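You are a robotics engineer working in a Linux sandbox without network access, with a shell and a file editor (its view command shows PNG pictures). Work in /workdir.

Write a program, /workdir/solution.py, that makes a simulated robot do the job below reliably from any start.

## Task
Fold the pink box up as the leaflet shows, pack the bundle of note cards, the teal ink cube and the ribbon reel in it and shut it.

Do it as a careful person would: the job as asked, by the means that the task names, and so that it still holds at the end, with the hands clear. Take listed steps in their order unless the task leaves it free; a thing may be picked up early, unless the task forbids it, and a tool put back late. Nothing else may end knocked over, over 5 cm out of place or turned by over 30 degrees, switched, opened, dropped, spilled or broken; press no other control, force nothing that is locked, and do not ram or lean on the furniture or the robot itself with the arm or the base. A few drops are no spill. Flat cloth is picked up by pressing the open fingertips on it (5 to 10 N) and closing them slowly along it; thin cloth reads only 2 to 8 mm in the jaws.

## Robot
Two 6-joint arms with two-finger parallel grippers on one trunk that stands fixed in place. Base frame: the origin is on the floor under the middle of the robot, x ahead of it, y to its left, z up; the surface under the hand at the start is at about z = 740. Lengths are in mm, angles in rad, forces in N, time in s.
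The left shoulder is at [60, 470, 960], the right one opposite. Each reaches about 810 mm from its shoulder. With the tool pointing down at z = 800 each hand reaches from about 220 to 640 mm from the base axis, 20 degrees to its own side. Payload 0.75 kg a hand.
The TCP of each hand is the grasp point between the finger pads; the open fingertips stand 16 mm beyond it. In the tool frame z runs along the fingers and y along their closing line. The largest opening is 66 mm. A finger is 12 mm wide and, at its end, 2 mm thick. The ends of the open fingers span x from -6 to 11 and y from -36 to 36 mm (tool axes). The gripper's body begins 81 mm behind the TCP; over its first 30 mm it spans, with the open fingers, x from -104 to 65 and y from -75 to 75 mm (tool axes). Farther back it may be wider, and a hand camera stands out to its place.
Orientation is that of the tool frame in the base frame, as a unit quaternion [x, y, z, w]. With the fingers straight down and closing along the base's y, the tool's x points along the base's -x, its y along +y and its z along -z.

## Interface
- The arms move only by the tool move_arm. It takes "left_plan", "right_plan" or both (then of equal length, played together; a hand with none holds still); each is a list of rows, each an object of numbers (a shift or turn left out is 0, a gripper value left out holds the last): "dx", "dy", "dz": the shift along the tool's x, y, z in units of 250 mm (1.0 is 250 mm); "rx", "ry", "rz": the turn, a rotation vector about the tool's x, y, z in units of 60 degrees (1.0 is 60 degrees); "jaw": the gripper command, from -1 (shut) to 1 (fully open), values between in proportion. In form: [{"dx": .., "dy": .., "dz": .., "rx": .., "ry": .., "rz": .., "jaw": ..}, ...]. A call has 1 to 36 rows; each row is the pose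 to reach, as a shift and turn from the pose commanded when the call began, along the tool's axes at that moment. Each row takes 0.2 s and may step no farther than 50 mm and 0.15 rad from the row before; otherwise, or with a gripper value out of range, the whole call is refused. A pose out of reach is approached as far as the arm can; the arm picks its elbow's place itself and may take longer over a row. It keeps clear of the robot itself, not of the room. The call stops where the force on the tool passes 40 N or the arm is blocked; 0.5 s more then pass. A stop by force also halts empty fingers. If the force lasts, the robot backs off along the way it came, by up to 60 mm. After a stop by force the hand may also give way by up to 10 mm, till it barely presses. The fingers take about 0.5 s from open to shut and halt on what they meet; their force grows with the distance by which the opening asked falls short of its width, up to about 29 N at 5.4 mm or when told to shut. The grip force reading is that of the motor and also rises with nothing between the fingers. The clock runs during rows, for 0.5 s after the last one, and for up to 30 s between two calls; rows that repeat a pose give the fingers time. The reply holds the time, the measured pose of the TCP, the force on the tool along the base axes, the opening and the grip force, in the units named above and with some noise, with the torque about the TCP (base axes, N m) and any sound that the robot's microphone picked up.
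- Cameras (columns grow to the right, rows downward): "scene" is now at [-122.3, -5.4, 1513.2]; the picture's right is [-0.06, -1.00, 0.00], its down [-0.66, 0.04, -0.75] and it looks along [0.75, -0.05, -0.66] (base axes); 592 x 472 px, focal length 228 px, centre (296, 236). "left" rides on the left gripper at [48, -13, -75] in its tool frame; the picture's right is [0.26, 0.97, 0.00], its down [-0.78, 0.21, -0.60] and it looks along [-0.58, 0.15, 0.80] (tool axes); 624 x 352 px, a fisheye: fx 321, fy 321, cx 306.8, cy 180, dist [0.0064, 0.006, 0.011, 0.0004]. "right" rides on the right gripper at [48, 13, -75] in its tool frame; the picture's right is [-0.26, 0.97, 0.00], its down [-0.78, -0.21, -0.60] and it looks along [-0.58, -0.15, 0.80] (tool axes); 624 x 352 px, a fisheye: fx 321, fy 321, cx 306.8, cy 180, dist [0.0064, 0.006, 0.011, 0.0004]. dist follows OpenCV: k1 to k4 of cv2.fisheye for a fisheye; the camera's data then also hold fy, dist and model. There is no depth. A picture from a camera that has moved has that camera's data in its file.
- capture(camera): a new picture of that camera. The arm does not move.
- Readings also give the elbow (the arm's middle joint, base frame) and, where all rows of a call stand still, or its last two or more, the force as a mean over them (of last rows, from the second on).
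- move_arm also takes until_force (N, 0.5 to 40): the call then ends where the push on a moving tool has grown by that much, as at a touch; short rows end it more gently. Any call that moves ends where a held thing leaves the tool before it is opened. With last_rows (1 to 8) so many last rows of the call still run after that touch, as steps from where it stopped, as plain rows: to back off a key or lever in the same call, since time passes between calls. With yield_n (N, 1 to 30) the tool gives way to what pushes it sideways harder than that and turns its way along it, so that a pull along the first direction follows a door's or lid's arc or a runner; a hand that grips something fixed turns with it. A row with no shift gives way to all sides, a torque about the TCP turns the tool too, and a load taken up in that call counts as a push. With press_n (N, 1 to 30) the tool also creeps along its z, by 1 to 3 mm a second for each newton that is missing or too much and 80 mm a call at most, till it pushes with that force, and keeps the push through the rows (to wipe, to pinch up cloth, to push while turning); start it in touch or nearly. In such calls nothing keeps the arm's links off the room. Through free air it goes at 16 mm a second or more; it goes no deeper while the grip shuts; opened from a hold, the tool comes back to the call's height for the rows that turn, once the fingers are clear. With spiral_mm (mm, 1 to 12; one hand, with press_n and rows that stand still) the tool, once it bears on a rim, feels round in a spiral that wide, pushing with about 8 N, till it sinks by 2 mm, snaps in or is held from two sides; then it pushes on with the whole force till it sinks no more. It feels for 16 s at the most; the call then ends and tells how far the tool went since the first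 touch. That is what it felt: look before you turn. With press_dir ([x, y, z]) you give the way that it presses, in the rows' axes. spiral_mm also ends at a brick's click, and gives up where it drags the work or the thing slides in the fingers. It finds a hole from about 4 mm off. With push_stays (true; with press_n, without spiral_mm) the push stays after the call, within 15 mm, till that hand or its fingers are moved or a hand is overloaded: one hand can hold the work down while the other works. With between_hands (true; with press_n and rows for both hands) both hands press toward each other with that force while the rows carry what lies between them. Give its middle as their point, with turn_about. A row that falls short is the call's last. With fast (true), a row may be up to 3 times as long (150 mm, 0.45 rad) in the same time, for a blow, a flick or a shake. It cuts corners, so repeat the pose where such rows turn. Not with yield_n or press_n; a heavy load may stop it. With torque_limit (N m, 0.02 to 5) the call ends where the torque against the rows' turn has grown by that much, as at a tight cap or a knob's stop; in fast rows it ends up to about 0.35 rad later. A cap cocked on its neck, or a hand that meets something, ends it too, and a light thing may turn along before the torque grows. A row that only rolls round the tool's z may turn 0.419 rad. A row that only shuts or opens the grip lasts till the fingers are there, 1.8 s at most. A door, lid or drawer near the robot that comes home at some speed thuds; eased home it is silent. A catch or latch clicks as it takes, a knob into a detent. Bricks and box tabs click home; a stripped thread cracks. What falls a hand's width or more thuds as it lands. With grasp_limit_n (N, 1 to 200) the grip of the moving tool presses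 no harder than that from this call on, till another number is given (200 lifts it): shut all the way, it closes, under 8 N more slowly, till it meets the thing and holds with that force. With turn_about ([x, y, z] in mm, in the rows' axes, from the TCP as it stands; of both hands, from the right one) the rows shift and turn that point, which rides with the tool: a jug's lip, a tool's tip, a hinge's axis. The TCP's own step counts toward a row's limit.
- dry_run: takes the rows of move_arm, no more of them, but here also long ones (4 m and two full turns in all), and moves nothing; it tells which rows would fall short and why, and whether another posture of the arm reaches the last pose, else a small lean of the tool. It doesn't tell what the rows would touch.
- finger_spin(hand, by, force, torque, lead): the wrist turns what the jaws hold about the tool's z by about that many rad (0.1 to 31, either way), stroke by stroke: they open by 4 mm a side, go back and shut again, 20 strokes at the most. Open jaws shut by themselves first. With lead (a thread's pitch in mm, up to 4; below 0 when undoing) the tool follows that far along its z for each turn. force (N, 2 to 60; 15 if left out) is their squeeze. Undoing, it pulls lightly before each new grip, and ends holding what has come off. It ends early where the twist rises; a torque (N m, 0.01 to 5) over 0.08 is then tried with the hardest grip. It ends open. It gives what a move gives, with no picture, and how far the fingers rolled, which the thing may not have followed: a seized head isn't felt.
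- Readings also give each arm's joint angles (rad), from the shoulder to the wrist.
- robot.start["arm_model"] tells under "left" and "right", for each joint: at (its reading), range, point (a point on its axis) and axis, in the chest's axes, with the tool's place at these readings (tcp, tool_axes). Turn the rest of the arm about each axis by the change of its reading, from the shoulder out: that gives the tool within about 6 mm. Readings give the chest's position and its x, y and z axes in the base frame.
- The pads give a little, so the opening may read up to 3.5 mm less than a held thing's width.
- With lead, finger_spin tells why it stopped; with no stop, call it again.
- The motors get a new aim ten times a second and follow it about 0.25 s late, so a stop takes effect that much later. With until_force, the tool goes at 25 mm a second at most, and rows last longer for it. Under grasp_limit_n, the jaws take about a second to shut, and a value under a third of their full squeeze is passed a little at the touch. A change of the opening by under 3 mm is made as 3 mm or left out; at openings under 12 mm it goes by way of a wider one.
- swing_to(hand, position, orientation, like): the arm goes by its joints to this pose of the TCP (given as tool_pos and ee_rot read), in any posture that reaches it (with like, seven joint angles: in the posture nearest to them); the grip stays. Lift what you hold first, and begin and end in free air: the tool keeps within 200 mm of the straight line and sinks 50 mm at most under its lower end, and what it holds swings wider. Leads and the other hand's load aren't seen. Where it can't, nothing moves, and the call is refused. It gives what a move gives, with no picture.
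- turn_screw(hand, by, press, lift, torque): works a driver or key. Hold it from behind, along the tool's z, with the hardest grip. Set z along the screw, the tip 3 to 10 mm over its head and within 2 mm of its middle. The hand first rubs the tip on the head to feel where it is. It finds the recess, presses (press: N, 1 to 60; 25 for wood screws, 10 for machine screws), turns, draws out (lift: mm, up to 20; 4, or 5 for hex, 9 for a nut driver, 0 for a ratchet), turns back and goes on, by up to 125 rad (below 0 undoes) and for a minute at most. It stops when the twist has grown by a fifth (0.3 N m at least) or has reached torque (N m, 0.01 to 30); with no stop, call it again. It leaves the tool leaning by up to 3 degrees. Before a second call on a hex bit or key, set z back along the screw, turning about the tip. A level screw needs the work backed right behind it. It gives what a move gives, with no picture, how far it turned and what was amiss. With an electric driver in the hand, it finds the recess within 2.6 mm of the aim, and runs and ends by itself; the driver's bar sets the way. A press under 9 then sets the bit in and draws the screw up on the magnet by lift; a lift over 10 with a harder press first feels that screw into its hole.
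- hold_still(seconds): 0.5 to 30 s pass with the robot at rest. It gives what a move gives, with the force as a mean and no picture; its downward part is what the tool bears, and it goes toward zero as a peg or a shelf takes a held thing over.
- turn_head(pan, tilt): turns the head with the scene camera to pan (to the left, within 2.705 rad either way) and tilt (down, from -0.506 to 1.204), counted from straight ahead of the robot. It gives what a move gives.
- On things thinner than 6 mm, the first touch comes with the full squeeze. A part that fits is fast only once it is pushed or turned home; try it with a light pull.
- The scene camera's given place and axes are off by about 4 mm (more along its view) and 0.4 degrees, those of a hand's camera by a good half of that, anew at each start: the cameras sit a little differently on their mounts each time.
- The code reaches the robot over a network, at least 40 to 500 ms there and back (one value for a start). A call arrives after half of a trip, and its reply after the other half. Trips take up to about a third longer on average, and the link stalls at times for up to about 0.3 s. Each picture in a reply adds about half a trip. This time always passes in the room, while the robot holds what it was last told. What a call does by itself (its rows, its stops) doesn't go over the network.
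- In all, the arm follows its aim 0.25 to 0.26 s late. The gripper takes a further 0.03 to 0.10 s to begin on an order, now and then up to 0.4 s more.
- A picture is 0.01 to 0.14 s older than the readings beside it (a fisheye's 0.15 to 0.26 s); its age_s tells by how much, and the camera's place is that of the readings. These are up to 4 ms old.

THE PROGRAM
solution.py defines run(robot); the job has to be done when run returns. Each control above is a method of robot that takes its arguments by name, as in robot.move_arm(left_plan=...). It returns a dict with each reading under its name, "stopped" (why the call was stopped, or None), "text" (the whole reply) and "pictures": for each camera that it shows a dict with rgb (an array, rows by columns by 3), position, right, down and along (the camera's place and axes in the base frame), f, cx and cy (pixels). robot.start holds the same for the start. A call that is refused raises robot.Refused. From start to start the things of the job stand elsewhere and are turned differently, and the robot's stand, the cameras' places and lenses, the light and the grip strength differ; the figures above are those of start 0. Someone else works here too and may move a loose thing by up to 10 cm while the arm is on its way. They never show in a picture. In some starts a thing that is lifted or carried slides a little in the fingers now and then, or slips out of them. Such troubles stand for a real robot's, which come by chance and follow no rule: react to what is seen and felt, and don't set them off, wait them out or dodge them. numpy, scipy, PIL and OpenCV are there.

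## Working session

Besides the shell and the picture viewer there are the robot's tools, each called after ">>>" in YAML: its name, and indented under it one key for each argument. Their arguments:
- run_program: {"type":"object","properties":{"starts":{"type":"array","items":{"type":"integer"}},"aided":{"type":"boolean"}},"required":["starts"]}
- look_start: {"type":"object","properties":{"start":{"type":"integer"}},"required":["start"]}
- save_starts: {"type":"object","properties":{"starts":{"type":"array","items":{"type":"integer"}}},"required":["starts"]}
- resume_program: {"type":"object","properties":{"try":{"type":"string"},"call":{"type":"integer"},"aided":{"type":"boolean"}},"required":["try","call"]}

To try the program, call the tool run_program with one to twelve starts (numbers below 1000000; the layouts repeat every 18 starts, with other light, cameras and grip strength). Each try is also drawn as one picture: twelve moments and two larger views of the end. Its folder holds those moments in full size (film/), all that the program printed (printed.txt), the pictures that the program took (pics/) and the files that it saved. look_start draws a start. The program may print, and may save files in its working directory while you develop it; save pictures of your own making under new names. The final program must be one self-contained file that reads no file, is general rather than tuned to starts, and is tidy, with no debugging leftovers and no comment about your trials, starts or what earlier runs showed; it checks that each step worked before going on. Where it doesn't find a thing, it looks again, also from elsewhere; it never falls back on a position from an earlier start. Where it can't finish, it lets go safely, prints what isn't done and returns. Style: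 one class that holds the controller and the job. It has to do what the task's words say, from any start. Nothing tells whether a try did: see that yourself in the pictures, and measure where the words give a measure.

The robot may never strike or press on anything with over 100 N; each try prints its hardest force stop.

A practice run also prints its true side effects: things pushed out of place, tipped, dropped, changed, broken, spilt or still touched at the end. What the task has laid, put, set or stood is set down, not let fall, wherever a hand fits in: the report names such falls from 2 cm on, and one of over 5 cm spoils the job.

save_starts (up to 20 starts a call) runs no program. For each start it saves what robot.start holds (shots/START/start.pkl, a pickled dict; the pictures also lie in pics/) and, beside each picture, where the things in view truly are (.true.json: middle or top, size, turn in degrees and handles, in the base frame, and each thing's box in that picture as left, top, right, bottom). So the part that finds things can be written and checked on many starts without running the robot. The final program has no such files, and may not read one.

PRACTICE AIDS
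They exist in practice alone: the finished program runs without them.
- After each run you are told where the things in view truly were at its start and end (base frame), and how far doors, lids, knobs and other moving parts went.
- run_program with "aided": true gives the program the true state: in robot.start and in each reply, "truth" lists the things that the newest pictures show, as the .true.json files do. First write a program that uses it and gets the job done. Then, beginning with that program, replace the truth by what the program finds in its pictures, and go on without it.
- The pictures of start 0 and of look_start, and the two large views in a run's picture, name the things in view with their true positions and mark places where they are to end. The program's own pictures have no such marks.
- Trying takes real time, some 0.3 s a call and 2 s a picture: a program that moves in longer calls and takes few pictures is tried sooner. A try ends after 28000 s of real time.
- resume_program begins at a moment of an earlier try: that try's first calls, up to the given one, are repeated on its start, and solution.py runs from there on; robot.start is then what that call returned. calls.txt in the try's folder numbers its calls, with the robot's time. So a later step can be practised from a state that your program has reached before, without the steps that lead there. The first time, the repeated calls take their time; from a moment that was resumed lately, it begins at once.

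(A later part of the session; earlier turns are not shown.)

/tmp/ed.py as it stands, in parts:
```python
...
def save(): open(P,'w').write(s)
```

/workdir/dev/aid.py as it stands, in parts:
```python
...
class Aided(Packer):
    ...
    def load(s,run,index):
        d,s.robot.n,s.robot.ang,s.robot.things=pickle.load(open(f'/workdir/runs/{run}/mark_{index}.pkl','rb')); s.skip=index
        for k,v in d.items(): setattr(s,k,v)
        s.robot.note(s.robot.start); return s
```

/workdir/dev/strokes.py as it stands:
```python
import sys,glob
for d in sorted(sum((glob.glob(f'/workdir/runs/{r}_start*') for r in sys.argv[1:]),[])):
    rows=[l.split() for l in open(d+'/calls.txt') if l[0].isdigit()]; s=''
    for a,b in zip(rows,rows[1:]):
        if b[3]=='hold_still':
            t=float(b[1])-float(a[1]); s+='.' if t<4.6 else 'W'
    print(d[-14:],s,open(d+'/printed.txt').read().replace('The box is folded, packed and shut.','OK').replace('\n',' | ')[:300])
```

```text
start 141: the program ran to its end; ended at 1466 s after 616 calls; force stops 0; side effects: none; picture: runs/087_start141/film.png
truly, at the start (base frame, mm): pink box middle [379.0, -216.0, 741.0], turned 151.0 degrees; bundle of note cards middle [515.0, 97.0, 757.0], turned -95.0 degrees; pink box inside top [378.0, -218.0, 743.0], turned 151.0 degrees; teal ink cube middle [424.0, 105.0, 757.0], turned -95.0 degrees; ribbon reel middle [348.0, 111.0, 757.0], turned -95.0 degrees; pink box left side middle [483.0, -273.0, 741.0], turned to -0.0 degrees (shut 90.0, open 0.0); pink box back wall middle [327.0, -311.0, 741.0], turned to -0.0 degrees (shut 90.0, open 0.0); pink box front wall middle [432.0, -121.0, 741.0], turned to -0.0 degrees (shut 90.0, open 0.0); pink box left back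 ear middle [431.0, -367.0, 741.0], turned to 0.0 degrees (shut 90.0, open 0.0); pink box left front ear middle [535.0, -179.0, 741.0], turned to -0.0 degrees (shut 90.0, open 0.0); pink box wall top middle [446.0, -95.0, 741.0], turned to -0.0 degrees (shut 90.0, open 0.0); pink box right side middle [276.0, -159.0, 741.0], turned to 0.0 degrees (shut 90.0, open 0.0); pink box inner wall middle [460.0, -69.0, 741.0], turned to -0.0 degrees (shut 90.0, open 0.0); pink box right front ear middle [328.0, -65.0, 741.0], turned to -0.0 degrees (shut 90.0, open 0.0); pink box right back ear middle [224.0, -253.0, 741.0], turned to 0.0 degrees (shut 90.0, open 0.0); pink box lid middle [277.0, -401.0, 741.0], turned to -0.0 degrees (shut 90.0, open 0.0)
truly, at the end (base frame, mm): pink box middle [348.0, -93.0, 741.0], turned 179.0 degrees; bundle of note cards middle [377.0, -85.0, 751.0], turned 178.0 degrees; teal ink cube middle [314.0, -62.0, 751.0], turned 180.0 degrees; folded yellow t-shirt middle [381.0, 311.0, 792.0], turned -90.0 degrees; folded yellow t-shirt middle [387.0, 305.0, 771.0], turned -89.0 degrees; folded yellow t-shirt middle [390.0, 309.0, 750.0], turned -91.0 degrees; pink box back wall middle [347.0, -176.0, 768.0], turned to 87.7 degrees (shut 90.0, open 0.0); pink box leaflet middle [722.0, -488.0, 873.0], turned -85.0 degrees; order board middle [438.0, 103.0, 744.0], turned -95.0 degrees; pink box lid middle [348.0, -100.0, 792.0], turned to 94.2 degrees (shut 90.0, open 0.0); pink box left side middle [440.0, -95.0, 768.0], turned to 89.6 degrees (shut 90.0, open 0.0); teal letter peg middle [407.0, -867.0, 762.0], turned -90.0 degrees; pink box right lid wing middle [261.0, -96.0, 771.0], turned to 89.0 degrees (shut 90.0, open 0.0); pink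 box wall top middle [350.0, -15.0, 795.0], turned to 81.3 degrees (shut 90.0, open 0.0)
truly, parts that move: pink box left side turns from 90 (shut) to 0 (open) degrees: -0 at the start, -0 to 142.4 on the way, 89.6 at the end; pink box back wall turns from 90 (shut) to 0 (open) degrees: -0 at the start, -0.6 to 90.5 on the way, 87.7 at the end; pink box front wall turns from 90 (shut) to 0 (open) degrees: -0 at the start, -1.9 to 90.8 on the way, 89.6 at the end; pink box left back ear turns from 90 (shut) to 0 (open) degrees: 0 at the start, -16.7 to 147.4 on the way, 89.8 at the end; pink box left front ear turns from 90 (shut) to 0 (open) degrees: -0 at the start, -16.7 to 144.2 on the way, 89.6 at the end; pink box wall top turns from 90 (shut) to 0 (open) degrees: -0 at the start, -0.3 to 97.1 on the way, 81.3 at the end; pink box right side turns from 90 (shut) to 0 (open) degrees: 0 at the start, 0 to 146 on the way, 89.6 at the end; pink box inner wall turns from 90 (shut) to 0 (open) degrees: -0 at the start, -1.5 to 109.1 on the way, 98.7 at the end
measure the arms: the box does not go to its place
The box is folded, packed and shut.

start 142: the program ran to its end; ended at 1281 s after 493 calls; force stops 0; side effects: none; picture: runs/087_start142/film.png
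truly, at the start (base frame, mm): pink box middle [421.0, -158.0, 741.0], turned 178.0 degrees; bundle of note cards middle [556.0, 126.0, 757.0], turned -91.0 degrees; pink box inside top [421.0, -159.0, 743.0], turned 178.0 degrees; teal ink cube middle [464.0, 127.0, 757.0], turned -91.0 degrees; ribbon reel middle [388.0, 128.0, 757.0], turned -91.0 degrees; order board middle [478.0, 127.0, 744.0], turned -91.0 degrees; folded yellow t-shirt middle [431.0, 361.0, 792.0], turned -90.0 degrees; pink box inner wall middle [425.0, 10.0, 741.0], turned to -0.0 degrees (shut 90.0, open 0.0); folded yellow t-shirt middle [437.0, 355.0, 771.0], turned -89.0 degrees; pink box right side middle [303.0, -155.0, 741.0], turned to 0.0 degrees (shut 90.0, open 0.0); pink box wall top middle [425.0, -20.0, 741.0], turned to -0.0 degrees (shut 90.0, open 0.0); pink box right front ear middle [306.0, -47.0, 741.0], turned to -0.0 degrees (shut 90.0, open 0.0); folded yellow t-shirt middle [440.0, 359.0, 750.0], turned -91.0 degrees; pink box right back ear middle [300.0, -262.0, 741.0], turned to 0.0 degrees (shut 90.0, open 0.0); pink box front wall middle [424.0, -50.0, 741.0], turned to -0.0 degrees (shut 90.0, open 0.0); pink box back wall middle [418.0, -266.0, 741.0], turned to -0.0 degrees (shut 90.0, open 0.0)
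truly, at the end (base frame, mm): pink box middle [352.0, -80.0, 741.0], turned 179.0 degrees; bundle of note cards middle [385.0, -66.0, 751.0], turned 178.0 degrees; teal ink cube middle [318.0, -45.0, 751.0], turned 176.0 degrees; folded yellow t-shirt middle [431.0, 361.0, 792.0], turned -90.0 degrees; folded yellow t-shirt middle [437.0, 355.0, 771.0], turned -89.0 degrees; folded yellow t-shirt middle [440.0, 359.0, 750.0], turned -91.0 degrees; pink box back wall middle [350.0, -163.0, 768.0], turned to 87.7 degrees (shut 90.0, open 0.0); order board middle [478.0, 127.0, 744.0], turned -91.0 degrees; teal letter peg middle [457.0, -817.0, 762.0], turned -90.0 degrees; purple letter peg middle [523.0, -817.0, 762.0], turned -90.0 degrees; pink box wall top middle [354.0, -2.0, 795.0], turned to 81.4 degrees (shut 90.0, open 0.0); pink box lid middle [352.0, -87.0, 792.0], turned to 94.2 degrees (shut 90.0, open 0.0); pink box right front ear middle [291.0, 0.0, 768.0], turned to 89.6 degrees (shut 90.0, open 0.0); pink box front wall middle [354.0, 2.0, 768.0], turned to 89.6 degrees (shut 90.0, open 0.0); brown letter peg middle [457.0, -857.0, 762.0], turned -90.0 degrees; pink box inner wall middle [354.0, -5.0, 769.0], turned to 99.0 degrees (shut 90.0, open 0.0)
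truly, parts that move: pink box inner wall turns from 90 (shut) to 0 (open) degrees: -0 at the start, -1.5 to 109.6 on the way, 99 at the end; pink box right side turns from 90 (shut) to 0 (open) degrees: 0 at the start, 0 to 147.4 on the way, 89.6 at the end; pink box wall top turns from 90 (shut) to 0 (open) degrees: -0 at the start, -0.3 to 97 on the way, 81.4 at the end; pink box right front ear turns from 90 (shut) to 0 (open) degrees: -0 at the start, -30.2 to 147.8 on the way, 89.6 at the end; pink box right back ear turns from 90 (shut) to 0 (open) degrees: 0 at the start, -30.1 to 146.1 on the way, 89.5 at the end; pink box front wall turns from 90 (shut) to 0 (open) degrees: -0 at the start, -2.4 to 90.6 on the way, 89.6 at the end; pink box back wall turns from 90 (shut) to 0 (open) degrees: -0 at the start, -1.9 to 90.5 on the way, 87.7 at the end; pink box left side turns from 90 (shut) to 0 (open) degrees: 0 at the start, 0 to 143.5 on the way, 89.6 at the end
The box is folded, packed and shut.

start 143: the program ran to its end; ended at 1300 s after 543 calls; force stops 0; side effects: none; picture: runs/087_start143/film.png
truly, at the start (base frame, mm): pink box middle [456.0, -222.0, 741.0], turned -167.0 degrees; bundle of note cards middle [494.0, 110.0, 757.0], turned -107.0 degrees; pink box inside top [456.0, -223.0, 743.0], turned -167.0 degrees; teal ink cube middle [406.0, 137.0, 757.0], turned -107.0 degrees; ribbon reel middle [333.0, 159.0, 757.0], turned -107.0 degrees; order board middle [419.0, 132.0, 744.0], turned -107.0 degrees; pink box right side middle [341.0, -249.0, 741.0], turned to 0.0 degrees (shut 90.0, open 0.0); pink box right front ear middle [316.0, -144.0, 741.0], turned to -0.0 degrees (shut 90.0, open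 0.0); pink box front wall middle [431.0, -116.0, 741.0], turned to -0.0 degrees (shut 90.0, open 0.0); pink box wall top middle [424.0, -87.0, 741.0], turned to -0.0 degrees (shut 90.0, open 0.0); pink box right back ear middle [366.0, -353.0, 741.0], turned to 0.0 degrees (shut 90.0, open 0.0); pink box inner wall middle [417.0, -59.0, 741.0], turned to -0.0 degrees (shut 90.0, open 0.0); pink box back wall middle [481.0, -327.0, 741.0], turned to -0.0 degrees (shut 90.0, open 0.0); folded yellow t-shirt middle [431.0, 361.0, 792.0], turned -90.0 degrees; folded yellow t-shirt middle [437.0, 355.0, 771.0], turned -89.0 degrees; pink box left side middle [571.0, -194.0, 741.0], turned to 0.0 degrees (shut 90.0, open 0.0)
truly, at the end (base frame, mm): pink box middle [358.0, -81.0, 741.0], turned -178.0 degrees; bundle of note cards middle [389.0, -70.0, 751.0], turned -178.0 degrees; teal ink cube middle [322.0, -51.0, 751.0], turned -177.0 degrees; folded yellow t-shirt middle [431.0, 361.0, 792.0], turned -90.0 degrees; folded yellow t-shirt middle [437.0, 355.0, 771.0], turned -89.0 degrees; folded yellow t-shirt middle [440.0, 359.0, 750.0], turned -91.0 degrees; order board middle [419.0, 132.0, 744.0], turned -107.0 degrees; pink box back wall middle [361.0, -163.0, 768.0], turned to 87.7 degrees (shut 90.0, open 0.0); teal letter peg middle [457.0, -817.0, 762.0], turned -90.0 degrees; purple letter peg middle [523.0, -817.0, 762.0], turned -90.0 degrees; pink box lid middle [358.0, -88.0, 792.0], turned to 94.1 degrees (shut 90.0, open 0.0); pink box wall top middle [355.0, -2.0, 795.0], turned to 80.3 degrees (shut 90.0, open 0.0); pink box leaflet middle [785.0, -462.0, 873.0], turned -96.0 degrees; brown letter peg middle [457.0, -857.0, 762.0], turned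 -90.0 degrees; pink box front wall middle [355.0, 1.0, 768.0], turned to 89.6 degrees (shut 90.0, open 0.0); pink box right front ear middle [293.0, -4.0, 768.0], turned to 89.6 degrees (shut 90.0, open 0.0)
truly, parts that move: pink box right side turns from 90 (shut) to 0 (open) degrees: 0 at the start, 0 to 146 on the way, 89.6 at the end; pink box right front ear turns from 90 (shut) to 0 (open) degrees: -0 at the start, -27.1 to 146.1 on the way, 89.6 at the end; pink box front wall turns from 90 (shut) to 0 (open) degrees: -0 at the start, -2.6 to 90.7 on the way, 89.6 at the end; pink box wall top turns from 90 (shut) to 0 (open) degrees: -0 at the start, -0.2 to 97.1 on the way, 80.3 at the end; pink box right back ear turns from 90 (shut) to 0 (open) degrees: 0 at the start, -27.1 to 145.3 on the way, 89.8 at the end; pink box inner wall turns from 90 (shut) to 0 (open) degrees: -0 at the start, -1.5 to 108.9 on the way, 98.8 at the end; pink box back wall turns from 90 (shut) to 0 (open) degrees: -0 at the start, -0.7 to 90.5 on the way, 87.7 at the end; pink box left side turns from 90 (shut) to 0 (open) degrees: 0 at the start, 0 to 144.7 on the way, 89.6 at the end
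The box is folded, packed and shut.

start 150: the program ran to its end; ended at 1622 s after 666 calls; force stops 0; side effects: none; picture: runs/087_start150/film.png
truly, at the start (base frame, mm): pink box middle [357.0, -197.0, 741.0], turned -149.0 degrees; bundle of note cards middle [551.0, 75.0, 757.0], turned -119.0 degrees; pink box inside top [357.0, -199.0, 743.0], turned -149.0 degrees; teal ink cube middle [471.0, 120.0, 757.0], turned -119.0 degrees; ribbon reel middle [404.0, 157.0, 757.0], turned -119.0 degrees; order board middle [483.0, 114.0, 744.0], turned -119.0 degrees; pink box back wall middle [413.0, -290.0, 741.0], turned to -0.0 degrees (shut 90.0, open 0.0); pink box right side middle [255.0, -258.0, 741.0], turned to -0.0 degrees (shut 90.0, open 0.0); pink box front wall middle [301.0, -105.0, 741.0], turned to -0.0 degrees (shut 90.0, open 0.0); pink box left side middle [458.0, -136.0, 741.0], turned to 0.0 degrees (shut 90.0, open 0.0); pink box right back ear middle [311.0, -350.0, 741.0], turned to 0.0 degrees (shut 90.0, open 0.0); pink box wall top middle [285.0, -79.0, 741.0], turned to -0.0 degrees (shut 90.0, open 0.0); pink box left back ear middle [513.0, -228.0, 741.0], turned to 0.0 degrees (shut 90.0, open 0.0); folded yellow t-shirt middle [381.0, 411.0, 792.0], turned -90.0 degrees; pink box right front ear middle [200.0, -166.0, 741.0], turned to -0.0 degrees (shut 90.0, open 0.0); pink box left front ear middle [402.0, -44.0, 741.0], turned to -0.0 degrees (shut 90.0, open 0.0)
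truly, at the end (base frame, mm): pink box middle [351.0, -86.0, 741.0], turned -179.0 degrees; bundle of note cards middle [384.0, -73.0, 751.0], turned -180.0 degrees; teal ink cube middle [317.0, -55.0, 751.0], turned -179.0 degrees; folded yellow t-shirt middle [381.0, 411.0, 792.0], turned -90.0 degrees; folded yellow t-shirt middle [387.0, 405.0, 771.0], turned -89.0 degrees; folded yellow t-shirt middle [390.0, 410.0, 750.0], turned -91.0 degrees; teal letter peg middle [407.0, -767.0, 762.0], turned -90.0 degrees; purple letter peg middle [473.0, -767.0, 762.0], turned -90.0 degrees; brown letter peg middle [407.0, -807.0, 762.0], turned -90.0 degrees; pink box leaflet middle [723.0, -384.0, 873.0], turned -76.0 degrees; yellow letter peg middle [473.0, -807.0, 762.0], turned -90.0 degrees; order board middle [482.0, 114.0, 744.0], turned -119.0 degrees; red letter peg middle [407.0, -847.0, 762.0], turned -90.0 degrees; pink box lid middle [351.0, -93.0, 792.0], turned to 94.2 degrees (shut 90.0, open 0.0); grey letter peg middle [473.0, -847.0, 762.0], turned -90.0 degrees; letter rack middle [440.0, -847.0, 749.0], turned -90.0 degrees
truly, parts that move: pink box back wall turns from 90 (shut) to 0 (open) degrees: -0 at the start, -0.5 to 90.5 on the way, 87.7 at the end; pink box right side turns from 90 (shut) to 0 (open) degrees: -0 at the start, -0 to 145.4 on the way, 89.6 at the end; pink box front wall turns from 90 (shut) to 0 (open) degrees: -0 at the start, -2.4 to 90.6 on the way, 89.6 at the end; pink box left side turns from 90 (shut) to 0 (open) degrees: 0 at the start, 0 to 143.9 on the way, 89.6 at the end; pink box right back ear turns from 90 (shut) to 0 (open) degrees: 0 at the start, -25.2 to 146.5 on the way, 89.8 at the end; pink box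 wall top turns from 90 (shut) to 0 (open) degrees: -0 at the start, -1.1 to 97.3 on the way, 81.1 at the end; pink box left back ear turns from 90 (shut) to 0 (open) degrees: 0 at the start, -20.8 to 147.6 on the way, 89.8 at the end; pink box right front ear turns from 90 (shut) to 0 (open) degrees: -0 at the start, -25.3 to 146.1 on the way, 89.6 at the end
fold up a side: a pose was out of reach
lift the front wall: the panel does not come up
The box is folded, packed and shut.

start 151: the program ran to its end; ended at 1305 s after 562 calls; force stops 0; side effects: none; picture: runs/087_start151/film.png
truly, at the start (base frame, mm): pink box middle [353.0, -170.0, 741.0], turned -180.0 degrees; bundle of note cards middle [556.0, 158.0, 757.0], turned -77.0 degrees; pink box inside top [353.0, -171.0, 743.0], turned -180.0 degrees; teal ink cube middle [467.0, 137.0, 757.0], turned -77.0 degrees; ribbon reel middle [393.0, 119.0, 757.0], turned -77.0 degrees; pink box inner wall middle [352.0, -2.0, 741.0], turned to -0.0 degrees (shut 90.0, open 0.0); order board middle [481.0, 140.0, 744.0], turned -77.0 degrees; pink box right side middle [235.0, -170.0, 741.0], turned to 0.0 degrees (shut 90.0, open 0.0); pink box wall top middle [352.0, -31.0, 741.0], turned to -0.0 degrees (shut 90.0, open 0.0); pink box front wall middle [352.0, -61.0, 741.0], turned to -0.0 degrees (shut 90.0, open 0.0); pink box right front ear middle [234.0, -63.0, 741.0], turned to -0.0 degrees (shut 90.0, open 0.0); folded yellow t-shirt middle [381.0, 361.0, 792.0], turned -90.0 degrees; pink box back wall middle [353.0, -278.0, 741.0], turned to -0.0 degrees (shut 90.0, open 0.0); pink box right back ear middle [235.0, -278.0, 741.0], turned to 0.0 degrees (shut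 90.0, open 0.0); folded yellow t-shirt middle [387.0, 355.0, 771.0], turned -89.0 degrees; pink box left side middle [471.0, -169.0, 741.0], turned to 0.0 degrees (shut 90.0, open 0.0)
truly, at the end (base frame, mm): pink box middle [343.0, -87.0, 741.0], turned 179.0 degrees; bundle of note cards middle [375.0, -78.0, 751.0], turned 178.0 degrees; teal ink cube middle [309.0, -54.0, 751.0], turned 178.0 degrees; folded yellow t-shirt middle [381.0, 361.0, 792.0], turned -90.0 degrees; folded yellow t-shirt middle [387.0, 355.0, 771.0], turned -89.0 degrees; folded yellow t-shirt middle [390.0, 359.0, 750.0], turned -91.0 degrees; pink box leaflet middle [692.0, -411.0, 873.0], turned -98.0 degrees; order board middle [481.0, 140.0, 744.0], turned -76.0 degrees; teal letter peg middle [407.0, -817.0, 762.0], turned -90.0 degrees; purple letter peg middle [473.0, -817.0, 762.0], turned -90.0 degrees; brown letter peg middle [407.0, -857.0, 762.0], turned -90.0 degrees; pink box lid middle [343.0, -94.0, 792.0], turned to 94.1 degrees (shut 90.0, open 0.0); pink box wall top middle [345.0, -9.0, 795.0], turned to 80.6 degrees (shut 90.0, open 0.0); yellow letter peg middle [473.0, -857.0, 762.0], turned -90.0 degrees; pink box front wall middle [345.0, -5.0, 768.0], turned to 89.5 degrees (shut 90.0, open 0.0); pink box right front ear middle [282.0, -7.0, 768.0], turned to 89.6 degrees (shut 90.0, open 0.0)
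truly, parts that move: pink box inner wall turns from 90 (shut) to 0 (open) degrees: -0 at the start, -1.4 to 108.6 on the way, 98.5 at the end; pink box right side turns from 90 (shut) to 0 (open) degrees: 0 at the start, 0 to 146.8 on the way, 89.6 at the end; pink box wall top turns from 90 (shut) to 0 (open) degrees: -0 at the start, -1.1 to 97.2 on the way, 80.6 at the end; pink box front wall turns from 90 (shut) to 0 (open) degrees: -0 at the start, -2.3 to 90.6 on the way, 89.5 at the end; pink box right front ear turns from 90 (shut) to 0 (open) degrees: -0 at the start, -27.9 to 147.1 on the way, 89.6 at the end; pink box back wall turns from 90 (shut) to 0 (open) degrees: -0 at the start, -0.5 to 90.5 on the way, 87.7 at the end; pink box right back ear turns from 90 (shut) to 0 (open) degrees: 0 at the start, -27.9 to 145.3 on the way, 89.7 at the end; pink box left side turns from 90 (shut) to 0 (open) degrees: 0 at the start, 0 to 142.5 on the way, 89.6 at the end
The box is folded, packed and shut.

start 152: the program ran to its end; ended at 1552 s after 602 calls; force stops 0; side effects: tee pile was pushed out of place; order board was pushed out of place; order box lid is still touched; order box flap is still touched; picture: runs/087_start152/film.png
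truly, at the start (base frame, mm): pink box middle [418.0, -72.0, 741.0], turned 173.0 degrees; bundle of note cards middle [489.0, 217.0, 757.0], turned -92.0 degrees; pink box inside top [418.0, -74.0, 743.0], turned 173.0 degrees; teal ink cube middle [397.0, 220.0, 757.0], turned -92.0 degrees; ribbon reel middle [321.0, 222.0, 757.0], turned -92.0 degrees; pink box right side middle [300.0, -58.0, 741.0], turned to 0.0 degrees (shut 90.0, open 0.0); pink box right front ear middle [313.0, 49.0, 741.0], turned to -0.0 degrees (shut 90.0, open 0.0); order board middle [411.0, 220.0, 744.0], turned -92.0 degrees; pink box front wall middle [431.0, 36.0, 741.0], turned to -0.0 degrees (shut 90.0, open 0.0); pink box right back ear middle [288.0, -165.0, 741.0], turned to 0.0 degrees (shut 90.0, open 0.0); pink box wall top middle [434.0, 65.0, 741.0], turned to -0.0 degrees (shut 90.0, open 0.0); pink box back wall middle [405.0, -179.0, 741.0], turned to -0.0 degrees (shut 90.0, open 0.0); pink box inner wall middle [438.0, 95.0, 741.0], turned to -0.0 degrees (shut 90.0, open 0.0); pink box left side middle [535.0, -86.0, 741.0], turned to 0.0 degrees (shut 90.0, open 0.0); pink box left front ear middle [548.0, 21.0, 741.0], turned to -0.0 degrees (shut 90.0, open 0.0); folded yellow t-shirt middle [431.0, 461.0, 792.0], turned -90.0 degrees
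truly, at the end (base frame, mm): pink box middle [320.0, 417.0, 750.0], turned 121.0 degrees; bundle of note cards middle [344.0, 398.0, 758.0], turned 120.0 degrees; pink box inside top [319.0, 416.0, 751.0], turned 121.0 degrees; teal ink cube middle [333.0, 466.0, 756.0], turned 122.0 degrees; pink box lid flap middle [284.0, 395.0, 931.0], turned to 161.8 degrees (shut 90.0, open 0.0); pink box lid middle [263.0, 382.0, 882.0], turned to 33.0 degrees (shut 90.0, open 0.0); pink box left lid wing middle [325.0, 318.0, 878.0], turned to 89.4 degrees (shut 90.0, open 0.0); pink box right lid wing middle [235.0, 468.0, 878.0], turned to 88.3 degrees (shut 90.0, open 0.0); pink box back wall middle [245.0, 372.0, 784.0], turned to 71.2 degrees (shut 90.0, open 0.0); pink box wall top middle [392.0, 460.0, 795.0], turned to 79.7 degrees (shut 90.0, open 0.0); pink box left side middle [370.0, 339.0, 776.0], turned to 88.7 degrees (shut 90.0, open 0.0); pink box right side middle [275.0, 497.0, 776.0], turned to 89.7 degrees (shut 90.0, open 0.0); pink box inner wall middle [386.0, 457.0, 770.0], turned to 99.4 degrees (shut 90.0, open 0.0); pink box front wall middle [392.0, 460.0, 768.0], turned to 89.6 degrees (shut 90.0, open 0.0); pink box right front ear middle [357.0, 512.0, 769.0], turned to 89.6 degrees (shut 90.0, open 0.0); order board middle [448.0, 463.0, 744.0], turned -149.0 degrees
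truly, parts that move: pink box right side turns from 90 (shut) to 0 (open) degrees: 0 at the start, 0 to 152.2 on the way, 89.7 at the end; pink box right front ear turns from 90 (shut) to 0 (open) degrees: -0 at the start, -45.5 to 146.5 on the way, 89.6 at the end; pink box front wall turns from 90 (shut) to 0 (open) degrees: -0 at the start, -2.8 to 90.6 on the way, 89.6 at the end; pink box right back ear turns from 90 (shut) to 0 (open) degrees: 0 at the start, -49.8 to 149.5 on the way, 88.6 at the end; pink box wall top turns from 90 (shut) to 0 (open) degrees: -0 at the start, -0.3 to 97.2 on the way, 79.7 at the end; pink box back wall turns from 90 (shut) to 0 (open) degrees: -0 at the start, -1 to 90.5 on the way, 71.2 at the end; pink box inner wall turns from 90 (shut) to 0 (open) degrees: -0 at the start, -1.4 to 109.3 on the way, 99.4 at the end; pink box left side turns from 90 (shut) to 0 (open) degrees: 0 at the start, 0 to 143.9 on the way, 88.7 at the end
shut the lid: the left hand is held back
shut the lid: the box is not to be seen
shut the lid: the box is not to be seen
shut the lid: the box is not to be seen
shut the lid: the box is not to be seen
Not done: shut the lid

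start 153: the program ran to its end; ended at 1278 s after 582 calls; force stops 0; side effects: none; picture: runs/087_start153/film.png
truly, at the start (base frame, mm): pink box middle [447.0, -171.0, 741.0], turned -166.0 degrees; bundle of note cards middle [493.0, 171.0, 757.0], turned -89.0 degrees; pink box inside top [447.0, -172.0, 743.0], turned -166.0 degrees; teal ink cube middle [401.0, 170.0, 757.0], turned -89.0 degrees; ribbon reel middle [325.0, 169.0, 757.0], turned -89.0 degrees; folded yellow t-shirt middle [431.0, 361.0, 792.0], turned -90.0 degrees; folded yellow t-shirt middle [437.0, 355.0, 771.0], turned -89.0 degrees; folded yellow t-shirt middle [440.0, 359.0, 750.0], turned -91.0 degrees; order board middle [415.0, 170.0, 744.0], turned -89.0 degrees; pink box right front ear middle [306.0, -96.0, 741.0], turned to -0.0 degrees (shut 90.0, open 0.0); pink box right side middle [332.0, -200.0, 741.0], turned to 0.0 degrees (shut 90.0, open 0.0); pink box front wall middle [420.0, -66.0, 741.0], turned to -0.0 degrees (shut 90.0, open 0.0); pink box wall top middle [412.0, -37.0, 741.0], turned to -0.0 degrees (shut 90.0, open 0.0); pink box inner wall middle [405.0, -8.0, 741.0], turned to -0.0 degrees (shut 90.0, open 0.0); pink box right back ear middle [359.0, -304.0, 741.0], turned to 0.0 degrees (shut 90.0, open 0.0); pink box back wall middle [473.0, -276.0, 741.0], turned to -0.0 degrees (shut 90.0, open 0.0)
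truly, at the end (base frame, mm): pink box middle [347.0, -78.0, 741.0], turned -180.0 degrees; bundle of note cards middle [376.0, -67.0, 751.0], turned 179.0 degrees; teal ink cube middle [310.0, -46.0, 751.0], turned 178.0 degrees; folded yellow t-shirt middle [431.0, 361.0, 792.0], turned -90.0 degrees; folded yellow t-shirt middle [437.0, 355.0, 771.0], turned -89.0 degrees; folded yellow t-shirt middle [440.0, 359.0, 750.0], turned -91.0 degrees; order board middle [415.0, 170.0, 744.0], turned -89.0 degrees; pink box back wall middle [347.0, -160.0, 768.0], turned to 87.7 degrees (shut 90.0, open 0.0); teal letter peg middle [457.0, -817.0, 762.0], turned -90.0 degrees; pink box leaflet middle [751.0, -462.0, 873.0], turned -92.0 degrees; purple letter peg middle [523.0, -817.0, 762.0], turned -90.0 degrees; pink box lid middle [347.0, -85.0, 792.0], turned to 94.0 degrees (shut 90.0, open 0.0); pink box wall top middle [347.0, 1.0, 795.0], turned to 80.2 degrees (shut 90.0, open 0.0); pink box front wall middle [347.0, 4.0, 768.0], turned to 89.5 degrees (shut 90.0, open 0.0); pink box right front ear middle [284.0, 1.0, 768.0], turned to 89.6 degrees (shut 90.0, open 0.0); brown letter peg middle [457.0, -857.0, 762.0], turned -90.0 degrees
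truly, parts that move: pink box right front ear turns from 90 (shut) to 0 (open) degrees: -0 at the start, -27.9 to 147.9 on the way, 89.6 at the end; pink box right side turns from 90 (shut) to 0 (open) degrees: 0 at the start, 0 to 146.5 on the way, 89.6 at the end; pink box front wall turns from 90 (shut) to 0 (open) degrees: -0 at the start, -1.7 to 90.8 on the way, 89.5 at the end; pink box wall top turns from 90 (shut) to 0 (open) degrees: -0 at the start, -0.2 to 97.2 on the way, 80.2 at the end; pink box inner wall turns from 90 (shut) to 0 (open) degrees: -0 at the start, -1.5 to 103 on the way, 98.9 at the end; pink box right back ear turns from 90 (shut) to 0 (open) degrees: 0 at the start, -27.9 to 147.6 on the way, 89.8 at the end; pink box back wall turns from 90 (shut) to 0 (open) degrees: -0 at the start, -0.6 to 90.5 on the way, 87.7 at the end; pink box right lid wing turns from 90 (shut) to 0 (open) degrees: 0 at the start, -0.3 to 150.6 on the way, 88.9 at the end
The box is folded, packed and shut.

start 154: the program ran to its end; ended at 1336 s after 553 calls; force stops 0; side effects: none; picture: runs/087_start154/film.png
truly, at the start (base frame, mm): pink box middle [367.0, -301.0, 741.0], turned 176.0 degrees; bundle of note cards middle [473.0, 83.0, 757.0], turned -86.0 degrees; pink box inside top [367.0, -302.0, 743.0], turned 176.0 degrees; teal ink cube middle [381.0, 77.0, 757.0], turned -86.0 degrees; ribbon reel middle [305.0, 71.0, 757.0], turned -86.0 degrees; order board middle [395.0, 78.0, 744.0], turned -86.0 degrees; pink box front wall middle [374.0, -193.0, 741.0], turned to -0.0 degrees (shut 90.0, open 0.0); pink box wall top middle [376.0, -163.0, 741.0], turned to -0.0 degrees (shut 90.0, open 0.0);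 pink box left front ear middle [492.0, -201.0, 741.0], turned to -0.0 degrees (shut 90.0, open 0.0); pink box left side middle [485.0, -308.0, 741.0], turned to 0.0 degrees (shut 90.0, open 0.0); pink box inner wall middle [378.0, -133.0, 741.0], turned to -0.0 degrees (shut 90.0, open 0.0); pink box right front ear middle [256.0, -186.0, 741.0], turned to -0.0 degrees (shut 90.0, open 0.0); pink box right side middle [249.0, -293.0, 741.0], turned to 0.0 degrees (shut 90.0, open 0.0); pink box back wall middle [360.0, -409.0, 741.0], turned to -0.0 degrees (shut 90.0, open 0.0); pink box left back ear middle [478.0, -415.0, 741.0], turned to 0.0 degrees (shut 90.0, open 0.0); folded yellow t-shirt middle [381.0, 311.0, 792.0], turned -90.0 degrees
truly, at the end (base frame, mm): pink box middle [351.0, -82.0, 741.0], turned 179.0 degrees; bundle of note cards middle [381.0, -70.0, 751.0], turned 178.0 degrees; teal ink cube middle [315.0, -53.0, 751.0], turned 179.0 degrees; folded yellow t-shirt middle [381.0, 311.0, 792.0], turned -90.0 degrees; folded yellow t-shirt middle [387.0, 305.0, 771.0], turned -89.0 degrees; folded yellow t-shirt middle [390.0, 309.0, 750.0], turned -91.0 degrees; pink box back wall middle [350.0, -165.0, 768.0], turned to 87.7 degrees (shut 90.0, open 0.0); order board middle [395.0, 77.0, 744.0], turned -86.0 degrees; pink box leaflet middle [759.0, -502.0, 873.0], turned -90.0 degrees; pink box lid middle [351.0, -89.0, 792.0], turned to 93.8 degrees (shut 90.0, open 0.0); pink box wall top middle [352.0, -4.0, 795.0], turned to 80.3 degrees (shut 90.0, open 0.0); teal letter peg middle [407.0, -867.0, 762.0], turned -90.0 degrees; pink box right front ear middle [290.0, -3.0, 768.0], turned to 89.6 degrees (shut 90.0, open 0.0); pink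 box front wall middle [352.0, 0.0, 768.0], turned to 89.5 degrees (shut 90.0, open 0.0)
truly, parts that move: pink box front wall turns from 90 (shut) to 0 (open) degrees: -0 at the start, -1.5 to 90.7 on the way, 89.5 at the end; pink box wall top turns from 90 (shut) to 0 (open) degrees: -0 at the start, -0.2 to 97.1 on the way, 80.3 at the end; pink box left front ear turns from 90 (shut) to 0 (open) degrees: -0 at the start, -23.4 to 143.5 on the way, 89.6 at the end; pink box left side turns from 90 (shut) to 0 (open) degrees: 0 at the start, 0 to 144.7 on the way, 89.5 at the end; pink box inner wall turns from 90 (shut) to 0 (open) degrees: -0 at the start, -1.5 to 109.9 on the way, 98.8 at the end; pink box right front ear turns from 90 (shut) to 0 (open) degrees: -0 at the start, -27.9 to 146.2 on the way, 89.6 at the end; pink box right side turns from 90 (shut) to 0 (open) degrees: 0 at the start, 0 to 146.8 on the way, 89.5 at the end; pink box back wall turns from 90 (shut) to 0 (open) degrees: -0 at the start, -0.2 to 90.5 on the way, 87.7 at the end
The box is folded, packed and shut.

start 155: the program ran to its end; ended at 1179 s after 510 calls; force stops 0; side effects: none; picture: runs/087_start155/film.png
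truly, at the start (base frame, mm): pink box middle [363.0, -128.0, 741.0], turned -166.0 degrees; bundle of note cards middle [544.0, 159.0, 757.0], turned -107.0 degrees; pink box inside top [364.0, -130.0, 743.0], turned -166.0 degrees; teal ink cube middle [456.0, 185.0, 757.0], turned -107.0 degrees; ribbon reel middle [383.0, 207.0, 757.0], turned -107.0 degrees; order board middle [469.0, 181.0, 744.0], turned -107.0 degrees; folded yellow t-shirt middle [381.0, 411.0, 792.0], turned -90.0 degrees; folded yellow t-shirt middle [387.0, 405.0, 771.0], turned -89.0 degrees; pink box inner wall middle [322.0, 34.0, 741.0], turned to -0.0 degrees (shut 90.0, open 0.0); pink box front wall middle [337.0, -23.0, 741.0], turned to -0.0 degrees (shut 90.0, open 0.0); pink box right side middle [249.0, -157.0, 741.0], turned to 0.0 degrees (shut 90.0, open 0.0); folded yellow t-shirt middle [390.0, 409.0, 750.0], turned -91.0 degrees; pink box wall top middle [329.0, 6.0, 741.0], turned to -0.0 degrees (shut 90.0, open 0.0); pink box right front ear middle [223.0, -53.0, 741.0], turned to -0.0 degrees (shut 90.0, open 0.0); pink box back wall middle [390.0, -233.0, 741.0], turned to -0.0 degrees (shut 90.0, open 0.0); pink box left side middle [478.0, -99.0, 741.0], turned to 0.0 degrees (shut 90.0, open 0.0)
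truly, at the end (base frame, mm): pink box middle [356.0, -87.0, 741.0], turned -180.0 degrees; bundle of note cards middle [389.0, -72.0, 751.0], turned -179.0 degrees; teal ink cube middle [321.0, -54.0, 751.0], turned 179.0 degrees; folded yellow t-shirt middle [381.0, 411.0, 792.0], turned -90.0 degrees; folded yellow t-shirt middle [387.0, 405.0, 771.0], turned -89.0 degrees; folded yellow t-shirt middle [390.0, 409.0, 750.0], turned -91.0 degrees; order board middle [470.0, 181.0, 744.0], turned -107.0 degrees; teal letter peg middle [407.0, -767.0, 762.0], turned -90.0 degrees; purple letter peg middle [473.0, -767.0, 762.0], turned -90.0 degrees; brown letter peg middle [407.0, -807.0, 762.0], turned -90.0 degrees; yellow letter peg middle [473.0, -807.0, 762.0], turned -90.0 degrees; pink box leaflet middle [732.0, -369.0, 873.0], turned -100.0 degrees; red letter peg middle [407.0, -847.0, 762.0], turned -90.0 degrees; pink box lid middle [356.0, -94.0, 793.0], turned to 93.2 degrees (shut 90.0, open 0.0); grey letter peg middle [473.0, -847.0, 762.0], turned -90.0 degrees; letter rack middle [440.0, -847.0, 749.0], turned -90.0 degrees
truly, parts that move: pink box inner wall turns from 90 (shut) to 0 (open) degrees: -0 at the start, -1.4 to 110.3 on the way, 100.2 at the end; pink box front wall turns from 90 (shut) to 0 (open) degrees: -0 at the start, -2.5 to 90.9 on the way, 89.6 at the end; pink box right side turns from 90 (shut) to 0 (open) degrees: 0 at the start, 0 to 146.9 on the way, 89.4 at the end; pink box wall top turns from 90 (shut) to 0 (open) degrees: -0 at the start, -0.2 to 97.1 on the way, 78.9 at the end; pink box right front ear turns from 90 (shut) to 0 (open) degrees: -0 at the start, -28 to 145 on the way, 89.6 at the end; pink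 box back wall turns from 90 (shut) to 0 (open) degrees: -0 at the start, -0.9 to 90.5 on the way, 87.7 at the end; pink box left side turns from 90 (shut) to 0 (open) degrees: 0 at the start, 0 to 143.2 on the way, 89.4 at the end; pink box left front ear turns from 90 (shut) to 0 (open) degrees: -0 at the start, -19.1 to 144.4 on the way, 89.6 at the end
The box is folded, packed and shut.
```

```bash
cd /workdir; python3 dev/strokes.py 087 | cut -c1-48; ls runs/087_start152/film | tr '\n' ' '; ls runs/087_start152/pics | grep png | tail -52 | tr '\n' ' ' | sed 's/.png//g'
```

```text
s/087_start138 ..W..WWWWW...WWWWWW pack the bund
s/087_start139 ..W..WWWWW...WWWWWW OK | 
s/087_start140 ..W..WWWWW....WWWWWW OK | 
s/087_start141 ..W..WWWWW....WWWWWW measure the 
s/087_start142 ..W..WWWWW...WWWWWW OK | 
s/087_start143 ..W..WWWWW....WWWWWW OK | 
s/087_start150 ..W..WWWWW.........WWWWWW fold up
s/087_start151 ..W..WWWWW....WWWWWW OK | 
s/087_start152 ..W..WWWWWW...WWWWW shut the lid:
s/087_start153 ...W..WWWWW.....WWWWWW OK | 
s/087_start154 ..W..WWWWW....WWWWWW OK | 
s/087_start155 ..W..WWWWW...WWWWWW OK | 
00_0s.png 01_118s.png 02_356s.png 03_557s.png 04_816s.png 05_945s.png 06_1087s.png 07_1176s.png 08_1220s.png 09_1263s.png 10_1417s.png 11_1552s.png 453_right 455_scene 456_right 464_scene 465_right 471_scene 472_scene 474_left 489_scene 490_scene 491_scene 492_scene 494_left 509_scene 510_scene 511_scene 512_scene 514_left 529_scene 530_scene 533_scene 534_left 549_scene 550_left 568_scene 571_right 573_right 575_right 577_right 579_right 581_right 585_scene 588_right 590_right 592_right 594_right 596_right 598_right 602_scene 605_right 607_right 609_right 611_right 613_right 615_right 619_scene 622_right 624_right 626_right 628_right 630_right 632_right 
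```

View /workdir/runs/087_start152/film.png

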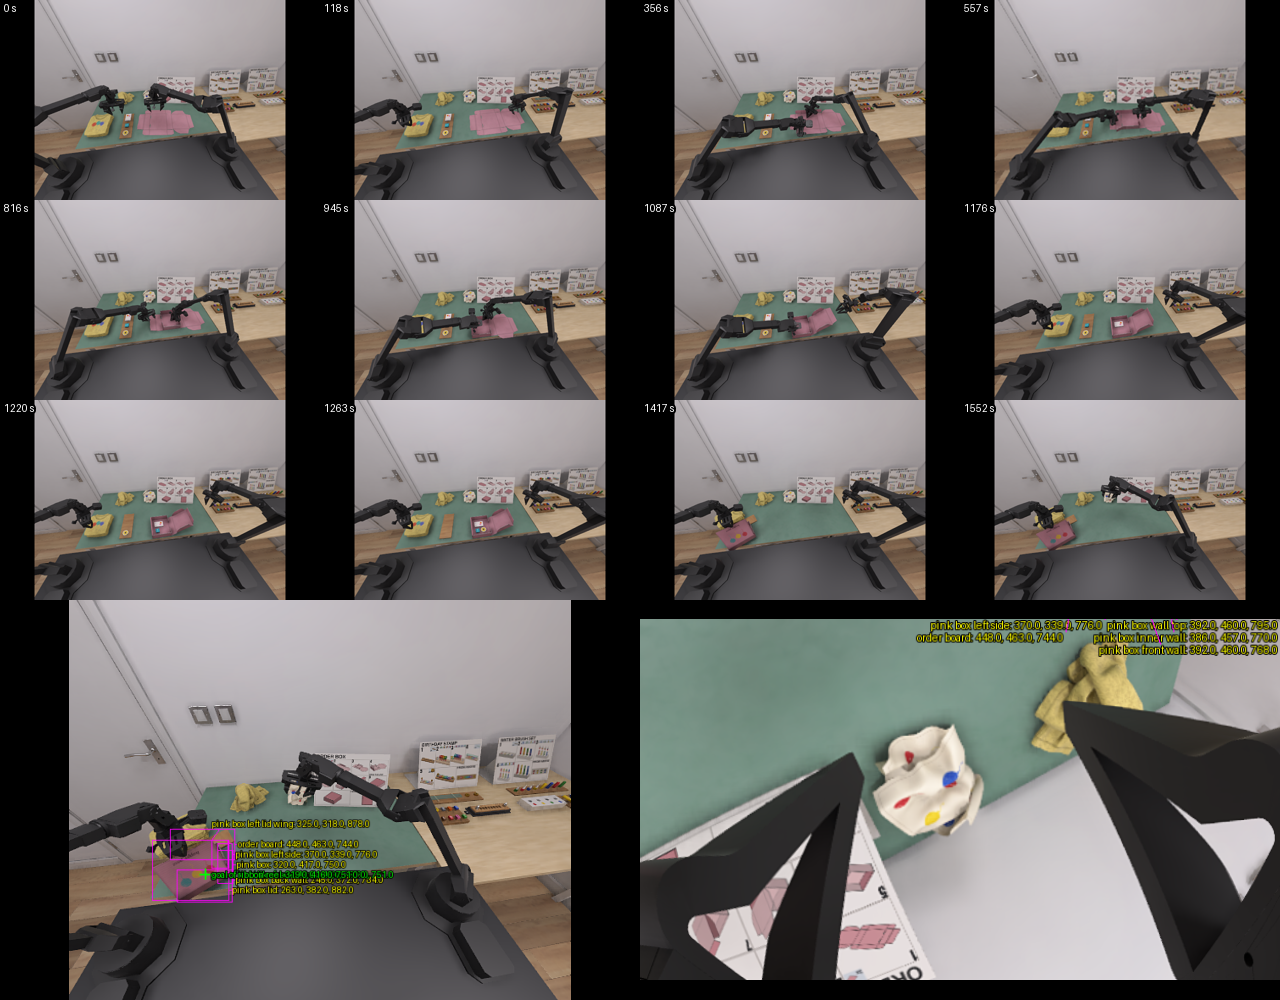

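```bash
cd /workdir; python3 - <<'E'
from PIL import Image
import glob,json,numpy as np
def crop(f):
    if 'scene' not in f: return Image.open(f).convert('RGB').resize((426,240))
    c=json.load(open(f[:-4]+'.json')); p=np.array([355,-110,800])-np.array(c['position'])
    x,y,z=(p@np.array(c[k]) for k in('right','down','along')); u,v=c['cx']+c['f']*x/z,c['cy']+c['f']*y/z
    return Image.open(f).convert('RGB').crop((int(u-80),int(v-45),int(u+80),int(v+45))).resize((426,240),Image.LANCZOS)
S=Image.new('RGB',(1278,720))
p='runs/087_start152/pics/'
rows=[[p+x+'.png' for x in('530_scene','549_scene','550_left')]]
for s in (116,):
    d=f'runs/084_start{s}/pics/'; sc=sorted(glob.glob(d+'*scene.png')); lf=sorted(glob.glob(d+'*left.png')); rows.append([sc[-4],sc[-2],lf[-1]])
d='runs/087_start153/pics/'; sc=sorted(glob.glob(d+'*scene.png')); lf=sorted(glob.glob(d+'*left.png')); rows.append([sc[-4],sc[-2],lf[-1]])
for j,r in enumerate(rows):
    for i,f in enumerate(r): S.paste(crop(f),(426*i,240*j))
S.save('/tmp/t.png')
E
awk '$1>=515 && $1<=538' runs/087_start152/calls.txt | tr '\n' ';'; echo; awk '/=== STEP 17/,0' runs/085_start126/log.txt | sed -n '17,42p' | cut -c1-150
```

```text
515 1314.0 s move_arm;516 1321.2 s move_arm;517 1321.6 s capture;518 1322.1 s capture;519 1325.3 s move_arm;520 1327.6 s move_arm;521 1330.0 s move_arm;522 1332.3 s move_arm;523 1334.5 s move_arm;524 1336.3 s move_arm;525 1337.9 s move_arm;526 1339.8 s move_arm;527 1341.7 s move_arm;528 1345.8 s move_arm;529 1348.3 s move_arm;530 1351.2 s move_arm;531 1353.5 s move_arm;532 1355.3 s move_arm;533 1361.1 s move_arm;534 1363.3 s move_arm;535 1368.9 s move_arm;536 1369.2 s capture;537 1372.6 s move_arm;538 1376.8 s move_arm;
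473 shut>tuck>travel:472 | l 0 129 202 e 0 -1 2 F -2 2 -3 g66.0 | 348 -91 -1 l=51
475 shut>tuck:1155 LOOK  s356/375 l58/76 err [5.8 3.2 0.8] lfe=85/90 lbe=86/90 wt=85/80 llw=81/89
476 shut>tuck:1161 | l -2 38 177 e -2 -0 -1 F -9 17 -6 g66.0 | 348 -91 -1 
477 shut>tuck>shove:433 | l -0 54 157 e -0 -0 -3 F 8 -18 3 g66.0 | 348 -90 -1 
478 shut>tuck>shove:433 | l -0 67 140 e -0 0 1 F -1 1 -2 g66.0 | 348 -91 -1 lf=62
479 shut>tuck>shove:433 | l 1 75 117 e 1 1 1 F -0 -0 -0 g66.0 | 349 -92 -1 l=59 lf=68
480 shut>tuck>shove:433 | l 2 75 100 e 2 2 1 F 1 -3 -0 g66.0 | 349 -93 -1 l=64 lf=78
481 shut>tuck>shove:433 | l 1 70 92 e 1 2 2 F -1 4 -1 g66.0 | 349 -93 -1 l=66 lf=90
482 shut>tuck>shove:433 | l 1 63 87 e 1 1 1 F 1 0 -1 g66.0 | 350 -93 -1 l=67 lf=104
483 shut>tuck>shove:433 | l 1 65 70 e 1 2 -2 F 0 3 -1 g66.0 | 349 -92 -1 bw=88 l=75
484 shut>tuck>shove:433 | l 0 65 62 e 0 1 1 F -0 2 1 g66.0 | 349 -92 -1 l=80
485 shut>tuck:1164 | l 0 78 125 e 0 -2 -0 F 2 -1 -0 g66.0 | 349 -91 -1 bw=86 lf=93
486 shut>travel:472 | l -1 47 122 e -1 -3 2 F 3 -6 1 g0.0 | 349 -91 -1 
487 shut>shove:433 | l 1 51 82 e 1 1 0 F -3 5 -1 g0.0 | 349 -91 -1 l=83
488 shut>shove:433 | l -1 49 69 e -1 -1 -0 F -6 9 -1 g0.0 | 349 -91 -1 l=88 lf=91
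489 shut>shove:433 | l 1 50 61 e 1 0 0 F -7 12 -1 g0.0 | 349 -91 -1 l=91 lf=88
490 >shut:1177 | l 0 51 54 e 0 1 -4 F 1 2 5 g0.0 | 349 -91 -1 bw=88 l=93 lf=87
491 shut>rise:458 | r -3 -40 131 e -3 2 1 F -0 -0 -1 g66.0 | 349 -91 -1 
492 >shut:1181 wait | 349 -91 -1 
493 shut>survey>park>travel>rise:458 | l 1 49 111 e 1 -2 1 F 4 -4 -1 g0.0 | 349 -91 -1 
494 shut>survey>park>travel:472 | l -55 488 211 e 1 -0 1 F -2 1 -1 g0.0 | 349 -91 -1 
495 shut>survey>park>travel:472 | r 9 -391 220 e 1 2 0 F 1 0 1 g66.0 | 349 -91 -1 
496 >shut:1185 SURVEY  s372/383 err [3.1 5.4 0.8] lfe=85/90 lbe=86/90 wt=85/80 bw=83/88 llw=81/89
496 --- END 17 True t=1152 bw=88 rs=90 rbe=90 fw=90 ls=90 rfe=90 lbe=90 wt=80 l=94 rlw=89 lf=86 llw=89 iw=99 lfe=90
```

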